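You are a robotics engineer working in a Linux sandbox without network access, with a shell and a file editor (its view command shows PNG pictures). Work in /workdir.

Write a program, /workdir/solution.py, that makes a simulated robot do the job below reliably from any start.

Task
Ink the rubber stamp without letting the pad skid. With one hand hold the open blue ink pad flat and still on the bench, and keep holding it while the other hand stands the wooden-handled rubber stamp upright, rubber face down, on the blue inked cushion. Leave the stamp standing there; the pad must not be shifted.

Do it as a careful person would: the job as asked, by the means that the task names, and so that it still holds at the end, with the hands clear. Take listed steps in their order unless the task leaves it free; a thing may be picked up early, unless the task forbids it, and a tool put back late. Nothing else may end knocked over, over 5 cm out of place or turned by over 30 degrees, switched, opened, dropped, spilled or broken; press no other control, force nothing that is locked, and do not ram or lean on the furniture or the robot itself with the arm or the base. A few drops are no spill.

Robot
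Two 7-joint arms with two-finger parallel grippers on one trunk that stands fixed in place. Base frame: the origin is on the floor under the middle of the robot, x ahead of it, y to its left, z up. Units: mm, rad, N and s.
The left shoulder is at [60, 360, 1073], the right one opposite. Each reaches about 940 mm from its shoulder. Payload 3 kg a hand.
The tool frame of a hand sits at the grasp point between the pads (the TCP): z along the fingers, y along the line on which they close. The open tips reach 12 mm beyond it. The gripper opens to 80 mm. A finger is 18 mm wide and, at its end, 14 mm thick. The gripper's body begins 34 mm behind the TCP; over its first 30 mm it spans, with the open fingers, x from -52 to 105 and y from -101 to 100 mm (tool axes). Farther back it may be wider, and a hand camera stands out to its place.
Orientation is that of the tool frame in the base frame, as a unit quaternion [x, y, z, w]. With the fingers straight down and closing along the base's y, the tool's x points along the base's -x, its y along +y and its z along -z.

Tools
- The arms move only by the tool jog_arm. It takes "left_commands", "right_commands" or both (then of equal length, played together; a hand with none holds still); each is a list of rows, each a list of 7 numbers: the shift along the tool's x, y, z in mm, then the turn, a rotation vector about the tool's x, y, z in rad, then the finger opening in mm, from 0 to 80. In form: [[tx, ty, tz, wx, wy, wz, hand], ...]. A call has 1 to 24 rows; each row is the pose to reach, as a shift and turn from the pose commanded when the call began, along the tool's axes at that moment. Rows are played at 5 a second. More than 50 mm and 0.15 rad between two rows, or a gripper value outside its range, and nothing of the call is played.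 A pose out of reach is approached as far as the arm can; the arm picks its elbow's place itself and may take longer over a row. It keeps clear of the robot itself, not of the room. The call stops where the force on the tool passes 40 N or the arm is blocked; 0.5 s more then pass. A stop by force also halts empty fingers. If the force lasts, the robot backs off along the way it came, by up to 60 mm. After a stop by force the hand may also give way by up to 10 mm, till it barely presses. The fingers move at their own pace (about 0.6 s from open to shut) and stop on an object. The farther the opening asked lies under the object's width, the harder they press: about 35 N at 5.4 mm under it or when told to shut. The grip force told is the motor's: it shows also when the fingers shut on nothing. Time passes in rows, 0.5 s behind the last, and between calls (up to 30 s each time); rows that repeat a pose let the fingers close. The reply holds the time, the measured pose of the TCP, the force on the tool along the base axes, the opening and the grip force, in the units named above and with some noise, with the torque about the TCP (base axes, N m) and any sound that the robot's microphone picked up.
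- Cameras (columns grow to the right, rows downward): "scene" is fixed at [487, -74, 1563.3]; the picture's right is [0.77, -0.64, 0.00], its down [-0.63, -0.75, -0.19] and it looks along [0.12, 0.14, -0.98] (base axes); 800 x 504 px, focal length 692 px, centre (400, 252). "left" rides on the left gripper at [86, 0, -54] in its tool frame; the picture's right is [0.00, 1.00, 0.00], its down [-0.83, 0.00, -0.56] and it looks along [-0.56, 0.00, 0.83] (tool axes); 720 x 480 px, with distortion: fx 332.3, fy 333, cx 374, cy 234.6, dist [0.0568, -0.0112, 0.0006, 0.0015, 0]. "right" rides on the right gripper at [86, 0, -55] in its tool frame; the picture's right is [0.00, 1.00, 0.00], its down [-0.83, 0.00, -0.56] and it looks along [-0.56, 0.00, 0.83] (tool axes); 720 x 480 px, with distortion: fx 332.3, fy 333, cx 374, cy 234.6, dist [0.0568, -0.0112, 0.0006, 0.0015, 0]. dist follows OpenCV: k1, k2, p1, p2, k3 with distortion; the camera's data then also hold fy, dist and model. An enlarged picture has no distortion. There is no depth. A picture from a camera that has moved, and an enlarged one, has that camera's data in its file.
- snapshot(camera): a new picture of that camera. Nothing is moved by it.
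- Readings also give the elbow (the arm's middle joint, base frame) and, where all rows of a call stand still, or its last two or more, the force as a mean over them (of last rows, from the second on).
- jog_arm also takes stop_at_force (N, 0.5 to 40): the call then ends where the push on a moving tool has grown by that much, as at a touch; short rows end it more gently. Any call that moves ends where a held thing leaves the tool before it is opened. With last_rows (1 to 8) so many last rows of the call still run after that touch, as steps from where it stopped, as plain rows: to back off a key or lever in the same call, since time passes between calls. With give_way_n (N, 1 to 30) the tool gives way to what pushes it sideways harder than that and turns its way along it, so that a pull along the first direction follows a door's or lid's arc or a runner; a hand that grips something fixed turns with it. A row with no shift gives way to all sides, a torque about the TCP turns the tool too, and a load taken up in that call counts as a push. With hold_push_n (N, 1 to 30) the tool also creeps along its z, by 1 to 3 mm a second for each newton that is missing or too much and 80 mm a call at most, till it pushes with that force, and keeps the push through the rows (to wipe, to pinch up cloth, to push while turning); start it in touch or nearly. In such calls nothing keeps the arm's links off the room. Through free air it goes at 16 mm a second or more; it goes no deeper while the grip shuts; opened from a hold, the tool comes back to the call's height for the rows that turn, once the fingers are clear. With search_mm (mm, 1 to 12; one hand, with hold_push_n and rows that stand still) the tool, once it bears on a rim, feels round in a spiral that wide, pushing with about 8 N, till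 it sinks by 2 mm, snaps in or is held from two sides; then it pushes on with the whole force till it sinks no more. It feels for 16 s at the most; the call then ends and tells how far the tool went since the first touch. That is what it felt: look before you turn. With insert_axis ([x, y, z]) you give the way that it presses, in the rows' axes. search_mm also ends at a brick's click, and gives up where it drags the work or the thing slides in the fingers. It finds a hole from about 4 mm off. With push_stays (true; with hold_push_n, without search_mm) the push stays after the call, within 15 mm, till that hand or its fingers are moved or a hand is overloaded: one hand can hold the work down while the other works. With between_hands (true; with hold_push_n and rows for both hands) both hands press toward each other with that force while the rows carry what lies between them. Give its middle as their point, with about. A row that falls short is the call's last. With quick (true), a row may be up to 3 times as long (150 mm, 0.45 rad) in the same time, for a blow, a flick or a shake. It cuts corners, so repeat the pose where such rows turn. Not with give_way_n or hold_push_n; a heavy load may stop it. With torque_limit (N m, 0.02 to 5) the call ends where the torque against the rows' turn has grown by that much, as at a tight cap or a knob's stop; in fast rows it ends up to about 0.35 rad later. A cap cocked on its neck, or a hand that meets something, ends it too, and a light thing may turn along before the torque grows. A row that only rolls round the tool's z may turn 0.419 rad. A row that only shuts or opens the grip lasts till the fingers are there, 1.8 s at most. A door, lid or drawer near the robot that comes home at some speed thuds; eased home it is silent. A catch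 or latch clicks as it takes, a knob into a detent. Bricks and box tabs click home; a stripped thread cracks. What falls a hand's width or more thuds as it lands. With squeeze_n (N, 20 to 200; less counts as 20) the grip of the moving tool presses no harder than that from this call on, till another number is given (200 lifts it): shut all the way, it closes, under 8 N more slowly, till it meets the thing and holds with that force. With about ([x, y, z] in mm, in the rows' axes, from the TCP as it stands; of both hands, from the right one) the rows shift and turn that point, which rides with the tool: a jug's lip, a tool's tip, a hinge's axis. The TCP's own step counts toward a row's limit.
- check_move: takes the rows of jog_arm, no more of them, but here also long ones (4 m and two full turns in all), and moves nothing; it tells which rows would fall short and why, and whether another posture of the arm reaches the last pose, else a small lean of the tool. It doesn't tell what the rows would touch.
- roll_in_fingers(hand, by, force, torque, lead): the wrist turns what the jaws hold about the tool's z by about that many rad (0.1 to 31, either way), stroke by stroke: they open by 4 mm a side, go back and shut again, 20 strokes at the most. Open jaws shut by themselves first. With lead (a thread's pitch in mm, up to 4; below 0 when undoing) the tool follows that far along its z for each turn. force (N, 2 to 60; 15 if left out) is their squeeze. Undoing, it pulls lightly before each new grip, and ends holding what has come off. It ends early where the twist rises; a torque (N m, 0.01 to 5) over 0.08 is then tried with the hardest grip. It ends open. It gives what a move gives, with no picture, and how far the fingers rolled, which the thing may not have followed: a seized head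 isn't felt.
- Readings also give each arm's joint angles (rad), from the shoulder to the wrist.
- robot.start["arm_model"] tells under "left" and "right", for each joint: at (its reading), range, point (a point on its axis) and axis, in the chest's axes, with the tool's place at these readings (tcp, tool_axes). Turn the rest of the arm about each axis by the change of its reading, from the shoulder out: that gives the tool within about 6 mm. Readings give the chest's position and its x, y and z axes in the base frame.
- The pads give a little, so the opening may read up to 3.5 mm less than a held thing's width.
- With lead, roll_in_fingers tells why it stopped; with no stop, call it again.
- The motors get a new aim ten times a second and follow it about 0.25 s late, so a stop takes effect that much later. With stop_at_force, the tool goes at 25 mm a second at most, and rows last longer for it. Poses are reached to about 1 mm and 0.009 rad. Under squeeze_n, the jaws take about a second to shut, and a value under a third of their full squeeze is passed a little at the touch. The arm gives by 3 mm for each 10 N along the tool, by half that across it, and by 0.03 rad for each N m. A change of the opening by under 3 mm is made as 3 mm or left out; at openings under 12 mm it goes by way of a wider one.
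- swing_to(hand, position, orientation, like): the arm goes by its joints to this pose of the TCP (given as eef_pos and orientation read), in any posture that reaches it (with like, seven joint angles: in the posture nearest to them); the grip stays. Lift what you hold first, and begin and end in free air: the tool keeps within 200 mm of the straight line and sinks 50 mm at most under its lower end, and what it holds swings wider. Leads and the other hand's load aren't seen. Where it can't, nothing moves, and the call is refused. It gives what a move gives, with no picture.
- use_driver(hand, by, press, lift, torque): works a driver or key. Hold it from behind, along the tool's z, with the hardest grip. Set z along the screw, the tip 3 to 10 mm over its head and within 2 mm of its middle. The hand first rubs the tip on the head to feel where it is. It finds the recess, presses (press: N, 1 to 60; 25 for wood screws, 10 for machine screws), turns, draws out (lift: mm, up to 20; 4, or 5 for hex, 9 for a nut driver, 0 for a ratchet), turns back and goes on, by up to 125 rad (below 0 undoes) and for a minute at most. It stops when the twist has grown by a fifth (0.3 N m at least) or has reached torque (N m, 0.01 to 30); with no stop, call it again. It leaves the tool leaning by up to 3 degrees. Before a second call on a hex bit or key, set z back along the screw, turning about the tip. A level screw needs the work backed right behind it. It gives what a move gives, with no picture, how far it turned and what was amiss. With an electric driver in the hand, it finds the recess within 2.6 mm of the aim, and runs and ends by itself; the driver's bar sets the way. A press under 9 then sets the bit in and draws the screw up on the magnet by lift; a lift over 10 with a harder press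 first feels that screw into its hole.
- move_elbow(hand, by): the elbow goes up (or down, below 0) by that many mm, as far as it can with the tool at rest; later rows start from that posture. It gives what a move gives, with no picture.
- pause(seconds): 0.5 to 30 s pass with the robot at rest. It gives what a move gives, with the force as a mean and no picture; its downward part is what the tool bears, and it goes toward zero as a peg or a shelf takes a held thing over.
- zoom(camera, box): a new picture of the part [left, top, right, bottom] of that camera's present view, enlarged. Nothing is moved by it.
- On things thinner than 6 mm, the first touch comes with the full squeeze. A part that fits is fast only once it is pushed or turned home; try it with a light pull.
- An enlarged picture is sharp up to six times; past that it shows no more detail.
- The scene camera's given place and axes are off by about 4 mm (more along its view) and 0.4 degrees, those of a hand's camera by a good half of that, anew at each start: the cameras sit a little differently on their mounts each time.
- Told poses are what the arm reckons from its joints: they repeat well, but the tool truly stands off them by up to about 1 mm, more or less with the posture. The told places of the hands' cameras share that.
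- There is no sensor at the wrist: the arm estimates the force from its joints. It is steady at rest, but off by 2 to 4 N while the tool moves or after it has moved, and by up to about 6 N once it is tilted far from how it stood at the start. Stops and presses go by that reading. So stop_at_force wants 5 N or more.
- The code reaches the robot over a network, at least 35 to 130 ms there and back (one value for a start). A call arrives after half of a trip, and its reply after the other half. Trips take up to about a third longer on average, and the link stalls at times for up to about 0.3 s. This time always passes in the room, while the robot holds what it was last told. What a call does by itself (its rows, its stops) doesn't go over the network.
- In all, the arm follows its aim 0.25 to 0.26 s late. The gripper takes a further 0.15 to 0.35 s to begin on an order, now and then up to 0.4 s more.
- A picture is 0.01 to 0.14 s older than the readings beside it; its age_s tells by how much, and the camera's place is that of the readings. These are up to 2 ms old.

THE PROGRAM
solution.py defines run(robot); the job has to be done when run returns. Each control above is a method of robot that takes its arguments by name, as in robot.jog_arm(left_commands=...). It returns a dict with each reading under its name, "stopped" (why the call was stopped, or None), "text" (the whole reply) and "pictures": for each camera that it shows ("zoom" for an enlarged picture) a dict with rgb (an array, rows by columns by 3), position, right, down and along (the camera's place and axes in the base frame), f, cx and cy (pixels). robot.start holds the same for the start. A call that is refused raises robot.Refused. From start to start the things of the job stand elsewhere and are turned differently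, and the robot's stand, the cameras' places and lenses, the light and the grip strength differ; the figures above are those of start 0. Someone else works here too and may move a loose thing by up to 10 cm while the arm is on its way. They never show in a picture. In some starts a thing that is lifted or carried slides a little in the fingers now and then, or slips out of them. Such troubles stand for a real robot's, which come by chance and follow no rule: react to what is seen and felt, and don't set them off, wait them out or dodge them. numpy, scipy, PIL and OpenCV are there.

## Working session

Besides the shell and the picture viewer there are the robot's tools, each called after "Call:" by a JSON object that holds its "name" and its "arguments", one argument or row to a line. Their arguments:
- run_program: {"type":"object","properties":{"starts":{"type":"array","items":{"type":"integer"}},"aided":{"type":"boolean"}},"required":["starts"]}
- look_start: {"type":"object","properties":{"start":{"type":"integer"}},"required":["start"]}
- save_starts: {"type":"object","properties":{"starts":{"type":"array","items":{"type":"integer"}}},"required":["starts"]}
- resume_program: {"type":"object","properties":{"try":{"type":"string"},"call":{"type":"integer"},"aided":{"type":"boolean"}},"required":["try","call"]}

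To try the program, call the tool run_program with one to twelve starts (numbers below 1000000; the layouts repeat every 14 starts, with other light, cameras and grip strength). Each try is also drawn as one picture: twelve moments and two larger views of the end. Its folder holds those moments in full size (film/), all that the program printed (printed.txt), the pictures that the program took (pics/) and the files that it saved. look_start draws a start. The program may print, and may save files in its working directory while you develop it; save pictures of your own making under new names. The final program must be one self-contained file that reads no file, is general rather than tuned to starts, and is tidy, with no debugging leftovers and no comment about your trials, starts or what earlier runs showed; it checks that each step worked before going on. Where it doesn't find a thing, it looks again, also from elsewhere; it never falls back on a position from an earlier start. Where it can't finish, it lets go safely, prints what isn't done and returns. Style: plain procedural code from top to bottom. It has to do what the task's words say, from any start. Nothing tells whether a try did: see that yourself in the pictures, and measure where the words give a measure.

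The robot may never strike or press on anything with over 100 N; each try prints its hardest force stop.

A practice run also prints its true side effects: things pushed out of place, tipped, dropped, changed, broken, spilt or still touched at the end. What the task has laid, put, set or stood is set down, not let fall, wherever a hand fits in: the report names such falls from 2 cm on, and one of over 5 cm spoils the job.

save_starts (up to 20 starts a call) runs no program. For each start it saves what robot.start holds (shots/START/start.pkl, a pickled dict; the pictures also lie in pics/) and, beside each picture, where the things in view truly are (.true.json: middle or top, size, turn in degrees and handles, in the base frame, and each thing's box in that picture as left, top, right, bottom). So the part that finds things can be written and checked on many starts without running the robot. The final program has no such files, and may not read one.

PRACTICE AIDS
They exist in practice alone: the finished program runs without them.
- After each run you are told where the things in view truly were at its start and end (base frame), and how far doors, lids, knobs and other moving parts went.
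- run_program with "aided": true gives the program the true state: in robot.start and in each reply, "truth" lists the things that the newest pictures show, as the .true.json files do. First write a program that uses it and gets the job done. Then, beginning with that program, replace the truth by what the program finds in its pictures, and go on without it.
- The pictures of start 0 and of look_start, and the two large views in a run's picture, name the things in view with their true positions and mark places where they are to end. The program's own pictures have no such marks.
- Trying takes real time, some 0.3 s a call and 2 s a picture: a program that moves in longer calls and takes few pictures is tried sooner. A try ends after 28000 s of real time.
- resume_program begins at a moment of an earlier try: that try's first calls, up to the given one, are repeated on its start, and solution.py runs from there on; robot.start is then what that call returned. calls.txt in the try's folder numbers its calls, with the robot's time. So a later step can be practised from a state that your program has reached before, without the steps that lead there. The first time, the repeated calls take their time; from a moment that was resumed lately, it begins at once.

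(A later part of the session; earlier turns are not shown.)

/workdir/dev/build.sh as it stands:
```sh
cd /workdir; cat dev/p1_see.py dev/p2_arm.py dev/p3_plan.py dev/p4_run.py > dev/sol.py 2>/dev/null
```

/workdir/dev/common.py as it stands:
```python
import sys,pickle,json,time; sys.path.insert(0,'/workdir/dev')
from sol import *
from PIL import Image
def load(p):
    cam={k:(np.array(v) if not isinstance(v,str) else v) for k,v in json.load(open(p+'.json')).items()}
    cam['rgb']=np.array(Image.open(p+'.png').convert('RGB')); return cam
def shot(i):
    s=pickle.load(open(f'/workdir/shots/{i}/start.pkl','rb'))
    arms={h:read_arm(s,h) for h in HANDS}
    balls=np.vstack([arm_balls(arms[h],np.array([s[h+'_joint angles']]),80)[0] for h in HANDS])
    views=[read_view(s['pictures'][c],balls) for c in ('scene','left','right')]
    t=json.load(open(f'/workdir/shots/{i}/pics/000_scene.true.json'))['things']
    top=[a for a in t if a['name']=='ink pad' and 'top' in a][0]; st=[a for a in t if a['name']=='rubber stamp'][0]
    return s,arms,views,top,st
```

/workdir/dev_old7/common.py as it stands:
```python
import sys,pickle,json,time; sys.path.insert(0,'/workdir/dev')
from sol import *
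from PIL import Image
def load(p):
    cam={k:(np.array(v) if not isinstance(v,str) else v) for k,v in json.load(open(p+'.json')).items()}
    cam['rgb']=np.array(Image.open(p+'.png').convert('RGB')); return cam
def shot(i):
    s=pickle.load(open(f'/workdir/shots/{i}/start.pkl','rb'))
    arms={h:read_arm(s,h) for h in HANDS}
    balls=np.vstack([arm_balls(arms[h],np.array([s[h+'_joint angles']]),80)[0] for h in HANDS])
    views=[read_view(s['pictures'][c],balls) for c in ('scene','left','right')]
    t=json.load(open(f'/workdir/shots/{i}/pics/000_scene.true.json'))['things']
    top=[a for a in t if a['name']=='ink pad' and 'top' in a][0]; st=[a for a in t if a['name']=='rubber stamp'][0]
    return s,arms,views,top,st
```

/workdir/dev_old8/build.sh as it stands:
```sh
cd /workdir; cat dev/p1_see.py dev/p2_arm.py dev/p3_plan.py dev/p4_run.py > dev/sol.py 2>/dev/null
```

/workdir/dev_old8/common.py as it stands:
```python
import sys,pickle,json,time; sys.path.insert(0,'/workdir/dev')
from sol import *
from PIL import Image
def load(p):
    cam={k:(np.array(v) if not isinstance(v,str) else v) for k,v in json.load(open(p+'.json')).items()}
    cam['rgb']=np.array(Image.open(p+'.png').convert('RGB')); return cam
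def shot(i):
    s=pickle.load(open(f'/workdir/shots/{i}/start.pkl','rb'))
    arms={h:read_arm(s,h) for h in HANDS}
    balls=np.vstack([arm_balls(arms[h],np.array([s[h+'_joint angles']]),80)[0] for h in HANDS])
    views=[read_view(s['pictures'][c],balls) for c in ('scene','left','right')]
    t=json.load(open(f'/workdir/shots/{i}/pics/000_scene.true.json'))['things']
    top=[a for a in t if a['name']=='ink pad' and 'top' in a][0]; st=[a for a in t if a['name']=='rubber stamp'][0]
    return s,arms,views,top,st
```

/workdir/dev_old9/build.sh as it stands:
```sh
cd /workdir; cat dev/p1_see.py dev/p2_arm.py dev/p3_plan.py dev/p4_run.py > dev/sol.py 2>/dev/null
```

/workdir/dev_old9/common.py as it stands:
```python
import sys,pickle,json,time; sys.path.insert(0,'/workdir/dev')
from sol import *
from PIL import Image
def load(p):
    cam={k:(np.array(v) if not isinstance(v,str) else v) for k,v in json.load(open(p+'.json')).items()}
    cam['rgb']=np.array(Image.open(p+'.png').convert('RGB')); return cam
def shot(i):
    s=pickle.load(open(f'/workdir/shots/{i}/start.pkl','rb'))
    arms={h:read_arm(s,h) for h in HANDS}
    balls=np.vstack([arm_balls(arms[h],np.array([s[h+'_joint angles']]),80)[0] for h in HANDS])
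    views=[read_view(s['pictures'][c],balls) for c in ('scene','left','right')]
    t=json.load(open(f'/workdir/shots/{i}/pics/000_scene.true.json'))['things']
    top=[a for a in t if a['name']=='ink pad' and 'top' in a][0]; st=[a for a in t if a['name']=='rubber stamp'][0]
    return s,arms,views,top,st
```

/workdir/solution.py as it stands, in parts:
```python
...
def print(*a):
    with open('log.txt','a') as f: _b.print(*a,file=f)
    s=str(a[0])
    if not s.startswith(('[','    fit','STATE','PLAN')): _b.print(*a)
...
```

View /workdir/runs/051_start130/film.png

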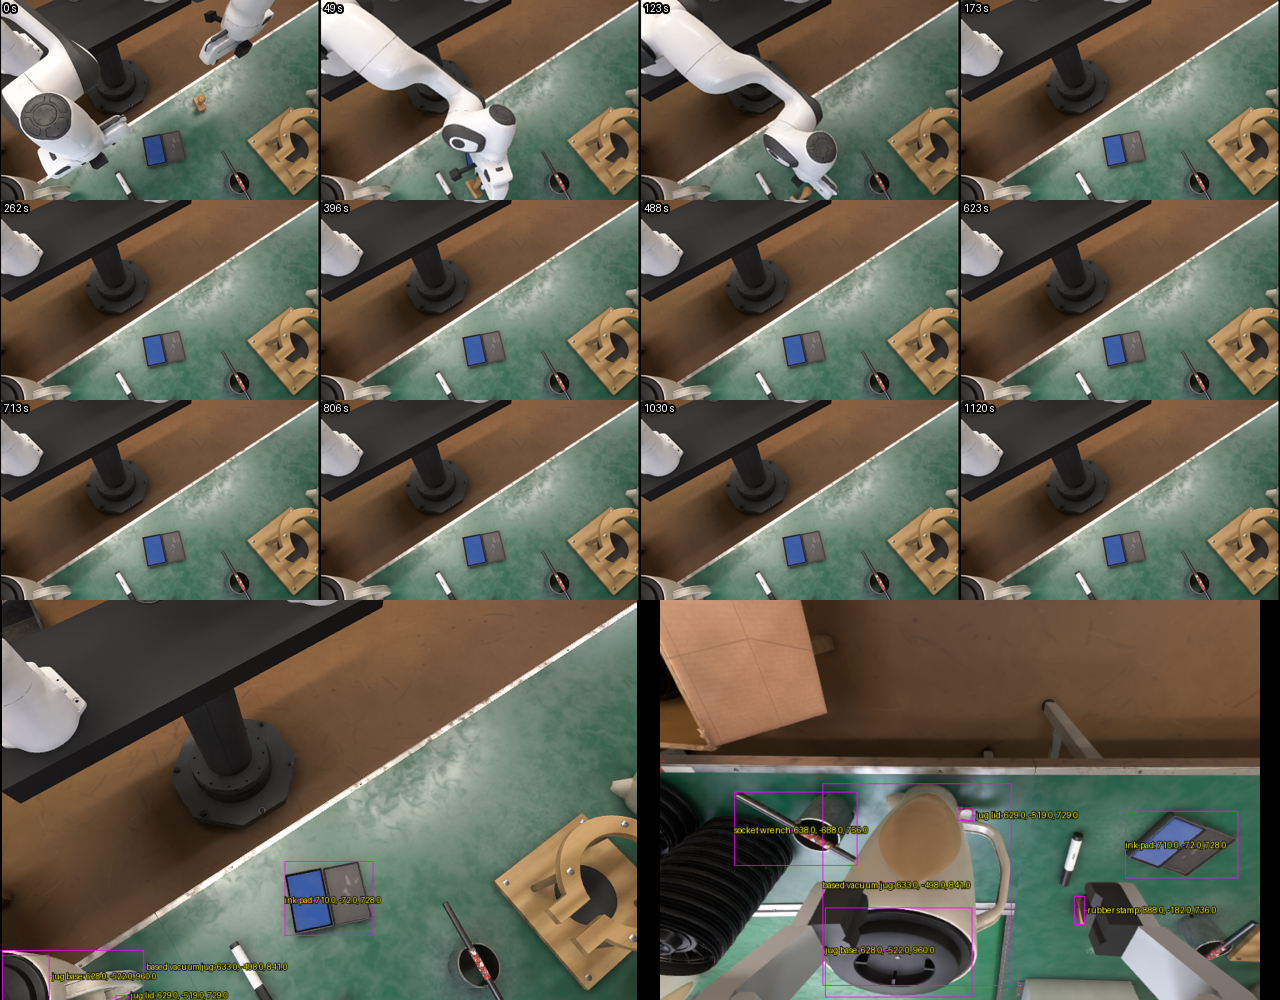

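```bash
cd /workdir; sh dev/build.sh; cp dev/sol.py solution.py; cp dev/sol.py dev/final_v2.py; python3 - <<'E'
import ast,re,collections
s=open('/workdir/solution.py').read(); t=ast.parse(s)
uses=collections.Counter(n.id for n in ast.walk(t) if isinstance(n,ast.Name) and isinstance(n.ctx,ast.Load))
for n in t.body:
    if isinstance(n,(ast.FunctionDef,ast.ClassDef)) and not uses[n.name]: print('unused def',n.name)
    if isinstance(n,ast.Assign):
        for x in ast.walk(n.targets[0]):
            if isinstance(x,ast.Name) and not uses[x.id]: print('unused',x.id)
    if isinstance(n,ast.FunctionDef):
        st={x.id for x in ast.walk(n) if isinstance(x,ast.Name) and isinstance(x.ctx,ast.Store)}|{a.arg for a in n.args.args}
        ld={x.id for x in ast.walk(n) if isinstance(x,ast.Name) and isinstance(x.ctx,ast.Load)}
        if st-ld-{'_'}: print(n.name,st-ld)
print(max(map(len,s.splitlines())),len(s.splitlines())); print(re.findall(r'.*(?:open\(|truth|debug|imwrite|pickle).*',s))
E
```

```text
unused def run
120 1109
[]
```

Call:
{"name": "run_program", "arguments": {
  "starts": [160,161,162,163,164,165,166,167,168,169,170,171]
}}

```text
start 160: the program ran to its end; ended at 95 s after 52 calls; force stops 0; side effects: none; picture: runs/052_start160/film.png
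truly, at the start (base frame, mm): ink pad middle [680.0, -55.0, 728.0], turned 85.0 degrees; rubber stamp middle [832.0, 172.0, 759.0], turned 108.0 degrees; ink pad top [716.0, -58.0, 734.0], turned 85.0 degrees; jug base middle [678.0, -472.0, 960.0], turned 78.0 degrees; based vacuum jug middle [683.0, -448.0, 841.0], turned 78.0 degrees; jug lid middle [679.0, -469.0, 729.0], turned to 0.0 degrees (shut 0.0, open 70.0); marker pen middle [800.0, -210.0, 729.0], turned 0.0 degrees; socket wrench middle [688.0, -638.0, 756.0], turned -136.0 degrees
truly, at the end (base frame, mm): ink pad middle [703.0, -106.0, 728.0], turned 82.0 degrees; rubber stamp middle [741.0, -100.0, 773.0], turned 96.0 degrees; ink pad top [739.0, -111.0, 734.0], turned 82.0 degrees; jug base middle [678.0, -472.0, 960.0], turned 78.0 degrees; based vacuum jug middle [683.0, -448.0, 841.0], turned 78.0 degrees; jug lid middle [679.0, -469.0, 729.0], turned to 0.0 degrees (shut 0.0, open 70.0); socket wrench middle [688.0, -638.0, 756.0], turned -136.0 degrees
truly, parts that move: jug lid turns from 0 (shut) to 70 (open) degrees: 0 at the start, 0 to 0 on the way, 0 at the end
Setback: the pad isn't where it was
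Done: the stamp stands on the cushion.

start 161: the program ran to its end; ended at 82 s after 37 calls; force stops 0; side effects: none; picture: runs/052_start161/film.png
truly, at the start (base frame, mm): ink pad middle [735.0, 54.0, 728.0], turned -137.0 degrees; rubber stamp middle [665.0, 294.0, 759.0], turned -148.0 degrees; ink pad top [710.0, 80.0, 734.0], turned -137.0 degrees
truly, at the end (base frame, mm): ink pad middle [735.0, 54.0, 728.0], turned -137.0 degrees; rubber stamp middle [710.0, 80.0, 773.0], turned -139.0 degrees; ink pad top [711.0, 80.0, 734.0], turned -137.0 degrees; jug base middle [678.0, -522.0, 960.0], turned 78.0 degrees; based vacuum jug middle [683.0, -498.0, 841.0], turned 78.0 degrees; jug lid middle [679.0, -519.0, 729.0], turned to 0.0 degrees (shut 0.0, open 70.0)
truly, parts that move: jug lid turns from 0 (shut) to 70 (open) degrees: 0 at the start, 0 to 0 on the way, 0 at the end
Done: the stamp stands on the cushion.

start 162: the program ran to its end; ended at 87 s after 41 calls; force stops 0; side effects: none; picture: runs/052_start162/film.png
truly, at the start (base frame, mm): ink pad middle [837.0, -14.0, 728.0], turned 21.0 degrees; rubber stamp middle [748.0, 164.0, 759.0], turned 130.0 degrees; ink pad top [850.0, -48.0, 734.0], turned 21.0 degrees; jug base middle [728.0, -522.0, 960.0], turned 78.0 degrees; based vacuum jug middle [733.0, -498.0, 841.0], turned 78.0 degrees; marker pen middle [850.0, -260.0, 729.0], turned 0.0 degrees; jug lid middle [729.0, -519.0, 729.0], turned to 0.0 degrees (shut 0.0, open 70.0)
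truly, at the end (base frame, mm): ink pad middle [838.0, -15.0, 728.0], turned 21.0 degrees; rubber stamp middle [844.0, -48.0, 773.0], turned -159.0 degrees; ink pad top [851.0, -48.0, 734.0], turned 21.0 degrees; jug base middle [728.0, -522.0, 960.0], turned 78.0 degrees; based vacuum jug middle [733.0, -498.0, 841.0], turned 78.0 degrees; jug lid middle [729.0, -519.0, 729.0], turned to 0.0 degrees (shut 0.0, open 70.0)
truly, parts that move: jug lid turns from 0 (shut) to 70 (open) degrees: 0 at the start, 0 to 0 on the way, 0 at the end
Done: the stamp stands on the cushion.

start 163: the program ran to its end; ended at 85 s after 38 calls; force stops 0; side effects: none; picture: runs/052_start163/film.png
truly, at the start (base frame, mm): ink pad middle [729.0, -18.0, 728.0], turned 107.0 degrees; rubber stamp middle [681.0, 209.0, 759.0], turned 120.0 degrees; ink pad top [764.0, -7.0, 734.0], turned 107.0 degrees; marker pen middle [800.0, -260.0, 729.0], turned 0.0 degrees; based vacuum jug middle [683.0, -498.0, 841.0], turned 78.0 degrees; jug lid middle [679.0, -519.0, 729.0], turned to 0.0 degrees (shut 0.0, open 70.0)
truly, at the end (base frame, mm): ink pad middle [730.0, -18.0, 728.0], turned 107.0 degrees; rubber stamp middle [763.0, 4.0, 773.0], turned 107.0 degrees; ink pad top [764.0, -7.0, 734.0], turned 107.0 degrees; jug base middle [678.0, -522.0, 960.0], turned 78.0 degrees; based vacuum jug middle [683.0, -498.0, 841.0], turned 78.0 degrees; jug lid middle [679.0, -519.0, 729.0], turned to 0.0 degrees (shut 0.0, open 70.0)
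truly, parts that move: jug lid turns from 0 (shut) to 70 (open) degrees: 0 at the start, 0 to 0 on the way, 0 at the end
Done: the stamp stands on the cushion.

start 164: the program ran to its end; ended at 86 s after 38 calls; force stops 0; side effects: none; picture: runs/052_start164/film.png
truly, at the start (base frame, mm): ink pad middle [731.0, 178.0, 728.0], turned -93.0 degrees; rubber stamp middle [596.0, 242.0, 759.0], turned -70.0 degrees; ink pad top [695.0, 180.0, 734.0], turned -93.0 degrees; marker pen middle [750.0, -210.0, 729.0], turned 0.0 degrees; based vacuum jug middle [633.0, -448.0, 841.0], turned 78.0 degrees
truly, at the end (base frame, mm): ink pad middle [732.0, 178.0, 728.0], turned -93.0 degrees; rubber stamp middle [697.0, 180.0, 773.0], turned -94.0 degrees; ink pad top [696.0, 180.0, 734.0], turned -93.0 degrees; jug base middle [628.0, -472.0, 960.0], turned 78.0 degrees; based vacuum jug middle [633.0, -448.0, 841.0], turned 78.0 degrees; jug lid middle [629.0, -469.0, 729.0], turned to 0.0 degrees (shut 0.0, open 70.0); socket wrench middle [638.0, -638.0, 756.0], turned -136.0 degrees
truly, parts that move: jug lid turns from 0 (shut) to 70 (open) degrees: 0 at the start, 0 to 0 on the way, 0 at the end
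Done: the stamp stands on the cushion.

start 165: the program ran to its end; ended at 169 s after 70 calls; force stops 0; side effects: none; picture: runs/052_start165/film.png
truly, at the start (base frame, mm): ink pad middle [646.0, -117.0, 728.0], turned 104.0 degrees; rubber stamp middle [739.0, 348.0, 759.0], turned -138.0 degrees; ink pad top [681.0, -109.0, 734.0], turned 104.0 degrees; marker pen middle [750.0, -260.0, 729.0], turned 0.0 degrees; based vacuum jug middle [633.0, -498.0, 841.0], turned 78.0 degrees
truly, at the end (base frame, mm): ink pad middle [724.0, -165.0, 728.0], turned 100.0 degrees; rubber stamp middle [760.0, -159.0, 773.0], turned 98.0 degrees; ink pad top [760.0, -159.0, 734.0], turned 100.0 degrees; jug base middle [628.0, -522.0, 960.0], turned 78.0 degrees; based vacuum jug middle [633.0, -498.0, 841.0], turned 78.0 degrees; jug lid middle [629.0, -519.0, 729.0], turned to 0.0 degrees (shut 0.0, open 70.0); socket wrench middle [638.0, -688.0, 756.0], turned -136.0 degrees
truly, parts that move: jug lid turns from 0 (shut) to 70 (open) degrees: 0 at the start, 0 to 0 on the way, 0 at the end
Setback: the pad isn't where it was
Done: the stamp stands on the cushion.

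start 166: the program ran to its end; ended at 186 s after 62 calls; force stops 0; side effects: none; picture: runs/052_start166/film.png
truly, at the start (base frame, mm): ink pad middle [792.0, -76.0, 728.0], turned 86.0 degrees; rubber stamp middle [619.0, 197.0, 759.0], turned 3.0 degrees; ink pad top [828.0, -78.0, 734.0], turned 86.0 degrees; marker pen middle [750.0, -260.0, 729.0], turned 0.0 degrees; based vacuum jug middle [633.0, -498.0, 841.0], turned 78.0 degrees; baseless vacuum jug middle [942.0, 592.0, 841.0], turned 30.0 degrees
truly, at the end (base frame, mm): ink pad middle [793.0, -76.0, 728.0], turned 86.0 degrees; rubber stamp middle [827.0, -91.0, 773.0], turned 89.0 degrees; ink pad top [829.0, -79.0, 734.0], turned 86.0 degrees; jug base middle [628.0, -522.0, 960.0], turned 78.0 degrees; based vacuum jug middle [633.0, -498.0, 841.0], turned 78.0 degrees; jug lid middle [629.0, -519.0, 729.0], turned to 0.0 degrees (shut 0.0, open 70.0); socket wrench middle [638.0, -688.0, 756.0], turned -136.0 degrees
truly, parts that move: jug lid turns from 0 (shut) to 70 (open) degrees: 0 at the start, 0 to 0 on the way, 0 at the end
Setback: the stamp isn't between the fingers
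Setback: the stamp isn't between the fingers
Done: the stamp stands on the cushion.

start 167: the program ran to its end; ended at 83 s after 37 calls; force stops 0; side effects: none; picture: runs/052_start167/film.png
truly, at the start (base frame, mm): ink pad middle [714.0, -38.0, 728.0], turned 34.0 degrees; rubber stamp middle [725.0, 104.0, 759.0], turned 11.0 degrees; ink pad top [735.0, -68.0, 734.0], turned 34.0 degrees; based vacuum jug middle [733.0, -498.0, 841.0], turned 78.0 degrees; marker pen middle [850.0, -260.0, 729.0], turned 0.0 degrees; jug lid middle [729.0, -519.0, 729.0], turned to 0.0 degrees (shut 0.0, open 70.0)
truly, at the end (base frame, mm): ink pad middle [715.0, -39.0, 728.0], turned 35.0 degrees; rubber stamp middle [736.0, -67.0, 773.0], turned 34.0 degrees; ink pad top [735.0, -68.0, 734.0], turned 35.0 degrees; jug base middle [728.0, -522.0, 960.0], turned 78.0 degrees; based vacuum jug middle [733.0, -498.0, 841.0], turned 78.0 degrees; jug lid middle [729.0, -519.0, 729.0], turned to 0.0 degrees (shut 0.0, open 70.0)
truly, parts that move: jug lid turns from 0 (shut) to 70 (open) degrees: 0 at the start, 0 to 0 on the way, 0 at the end
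Done: the stamp stands on the cushion.

start 168: the program ran to its end; ended at 86 s after 40 calls; force stops 0; side effects: none; picture: runs/052_start168/film.png
truly, at the start (base frame, mm): ink pad middle [605.0, 35.0, 728.0], turned 11.0 degrees; rubber stamp middle [762.0, 11.0, 759.0], turned 49.0 degrees; ink pad top [612.0, -1.0, 734.0], turned 11.0 degrees; marker pen middle [750.0, -260.0, 729.0], turned 0.0 degrees; based vacuum jug middle [633.0, -498.0, 841.0], turned 78.0 degrees; jug lid middle [629.0, -519.0, 729.0], turned to 0.0 degrees (shut 0.0, open 70.0); socket wrench middle [950.0, 60.0, 756.0], turned -10.0 degrees
truly, at the end (base frame, mm): ink pad middle [606.0, 34.0, 728.0], turned 11.0 degrees; rubber stamp middle [612.0, -2.0, 773.0], turned -168.0 degrees; ink pad top [613.0, -1.0, 734.0], turned 11.0 degrees; jug base middle [628.0, -522.0, 960.0], turned 78.0 degrees; based vacuum jug middle [633.0, -498.0, 841.0], turned 78.0 degrees; jug lid middle [629.0, -519.0, 729.0], turned to 0.0 degrees (shut 0.0, open 70.0); socket wrench middle [638.0, -688.0, 756.0], turned -136.0 degrees
truly, parts that move: jug lid turns from 0 (shut) to 70 (open) degrees: 0 at the start, 0 to 0 on the way, 0 at the end
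Done: the stamp stands on the cushion.

start 169: the program ran to its end; ended at 109 s after 52 calls; force stops 0; side effects: none; picture: runs/052_start169/film.png
truly, at the start (base frame, mm): ink pad middle [715.0, 26.0, 728.0], turned 88.0 degrees; rubber stamp middle [726.0, 158.0, 759.0], turned 64.0 degrees; ink pad top [751.0, 25.0, 734.0], turned 88.0 degrees; based vacuum jug middle [733.0, -498.0, 841.0], turned 78.0 degrees; marker pen middle [850.0, -260.0, 729.0], turned 0.0 degrees; jug lid middle [729.0, -519.0, 729.0], turned to 0.0 degrees (shut 0.0, open 70.0)
truly, at the end (base frame, mm): ink pad middle [730.0, -33.0, 728.0], turned 92.0 degrees; rubber stamp middle [767.0, -22.0, 773.0], turned 108.0 degrees; ink pad top [766.0, -32.0, 734.0], turned 92.0 degrees; jug base middle [728.0, -522.0, 960.0], turned 78.0 degrees; based vacuum jug middle [733.0, -498.0, 841.0], turned 78.0 degrees; jug lid middle [729.0, -519.0, 729.0], turned to 0.0 degrees (shut 0.0, open 70.0)
truly, parts that move: jug lid turns from 0 (shut) to 70 (open) degrees: 0 at the start, 0 to 0 on the way, 0 at the end
Setback: the pad isn't where it was
Done: the stamp stands on the cushion.

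start 170: the program ran to its end; ended at 219 s after 83 calls; force stops 0; side effects: none; picture: runs/052_start170/film.png
truly, at the start (base frame, mm): ink pad middle [790.0, -49.0, 728.0], turned -89.0 degrees; rubber stamp middle [706.0, 73.0, 759.0], turned -74.0 degrees; ink pad top [754.0, -50.0, 734.0], turned -89.0 degrees; marker pen middle [800.0, -310.0, 729.0], turned 0.0 degrees; based vacuum jug middle [683.0, -548.0, 841.0], turned 78.0 degrees; jug lid middle [679.0, -569.0, 729.0], turned to 0.0 degrees (shut 0.0, open 70.0)
truly, at the end (base frame, mm): ink pad middle [881.0, -55.0, 728.0], turned -89.0 degrees; rubber stamp middle [846.0, -61.0, 773.0], turned -93.0 degrees; ink pad top [845.0, -55.0, 734.0], turned -89.0 degrees; jug base middle [678.0, -572.0, 960.0], turned 78.0 degrees; based vacuum jug middle [683.0, -548.0, 841.0], turned 78.0 degrees; jug lid middle [679.0, -569.0, 729.0], turned to 0.0 degrees (shut 0.0, open 70.0)
truly, parts that move: jug lid turns from 0 (shut) to 70 (open) degrees: 0 at the start, 0 to 0 on the way, 0 at the end
Setback: the pad isn't where it was
Setback: the stamp isn't between the fingers
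Done: the stamp stands on the cushion.

start 171: the program ran to its end; ended at 91 s after 38 calls; force stops 0; side effects: none; picture: runs/052_start171/film.png
truly, at the start (base frame, mm): ink pad middle [709.0, -118.0, 728.0], turned -64.0 degrees; rubber stamp middle [678.0, 46.0, 759.0], turned -130.0 degrees; ink pad top [676.0, -134.0, 734.0], turned -64.0 degrees; jug base middle [678.0, -572.0, 960.0], turned 78.0 degrees; based vacuum jug middle [683.0, -548.0, 841.0], turned 78.0 degrees; jug lid middle [679.0, -569.0, 729.0], turned to 0.0 degrees (shut 0.0, open 70.0); marker pen middle [800.0, -310.0, 729.0], turned 0.0 degrees
truly, at the end (base frame, mm): ink pad middle [710.0, -118.0, 728.0], turned -64.0 degrees; rubber stamp middle [675.0, -128.0, 773.0], turned -64.0 degrees; ink pad top [677.0, -134.0, 734.0], turned -64.0 degrees; jug base middle [678.0, -572.0, 960.0], turned 78.0 degrees; based vacuum jug middle [683.0, -548.0, 841.0], turned 78.0 degrees; jug lid middle [679.0, -569.0, 729.0], turned to 0.0 degrees (shut 0.0, open 70.0)
truly, parts that move: jug lid turns from 0 (shut) to 70 (open) degrees: 0 at the start, 0 to 0 on the way, 0 at the end
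Done: the stamp stands on the cushion.
```

```bash
cd /workdir/dev; python3 t23.py 052 2>&1 | tail -14; cd ..; python3 -c "
from PIL import Image
import numpy as np
I=[Image.open(f'runs/052_start{s}/film.png').convert('RGB').crop((0,0,1280,600)).resize((960,450)) for s in (160,165,169,170)]
I=[np.array(i) for i in I]
Image.fromarray(np.vstack([np.hstack(I[:2]),np.hstack(I[2:])])).save('pics/a.png')
J=[np.array(Image.open(f'runs/052_start{s}/film.png').convert('RGB').crop((0,600,640,1000)).resize((480,300))) for s in range(160,172)]
Image.fromarray(np.vstack([np.hstack(J[i:i+4]) for i in (0,4,8)])).save('pics/b.png')"
```

```text
052_start160 None | MOVED
052_start161 (0.94, 'cushion', array([-0.5,  0.2]), 'lid', array([-0.3,  0.2]), 'mid 0.4', 'turn 0.2') 
052_start162 (0.94, 'cushion', array([ 0.9, -0.7]), 'lid', array([ 1.1, -0.7]), 'mid 1.2', 'turn 0.2') 
052_start163 (0.93, 'cushion', array([ 0.1, -0.3]), 'lid', array([ 0.1, -0.3]), 'mid 0.3', 'turn -0.0') 
052_start164 (0.95, 'cushion', array([-0.1,  0.8]), 'lid', array([0. , 0.8]), 'mid 0.8', 'turn 0.1') 
052_start165 (0.34, 'cushion', array([ 3.1, -0.6]), 'lid', array([ 3.3, -0.6]), 'mid 3.3', 'turn 0.2') | MOVED
052_start166 (0.78, 'cushion', array([-0.1, -1. ]), 'lid', array([-0.1, -1. ]), 'mid 1.0', 'turn 0.0') 
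052_start167 (0.93, 'cushion', array([ 0.3, -0.9]), 'lid', array([ 0.2, -0.9]), 'mid 0.9', 'turn -0.0') 
052_start168 (0.9, 'cushion', array([ 0.5, -0.6]), 'lid', array([ 0.6, -0.6]), 'mid 0.8', 'turn 0.1') 
052_start169 (0.11, 'cushion', array([ 7.9, -3.5]), 'lid', array([-0.5, -4. ]), 'mid 5.3', 'turn -6.7') | MOVED
052_start170 None | MOVED
052_start171 (0.95, 'cushion', array([0.3, 1.1]), 'lid', array([0.3, 1.1]), 'mid 1.1', 'turn -0.0') 
```

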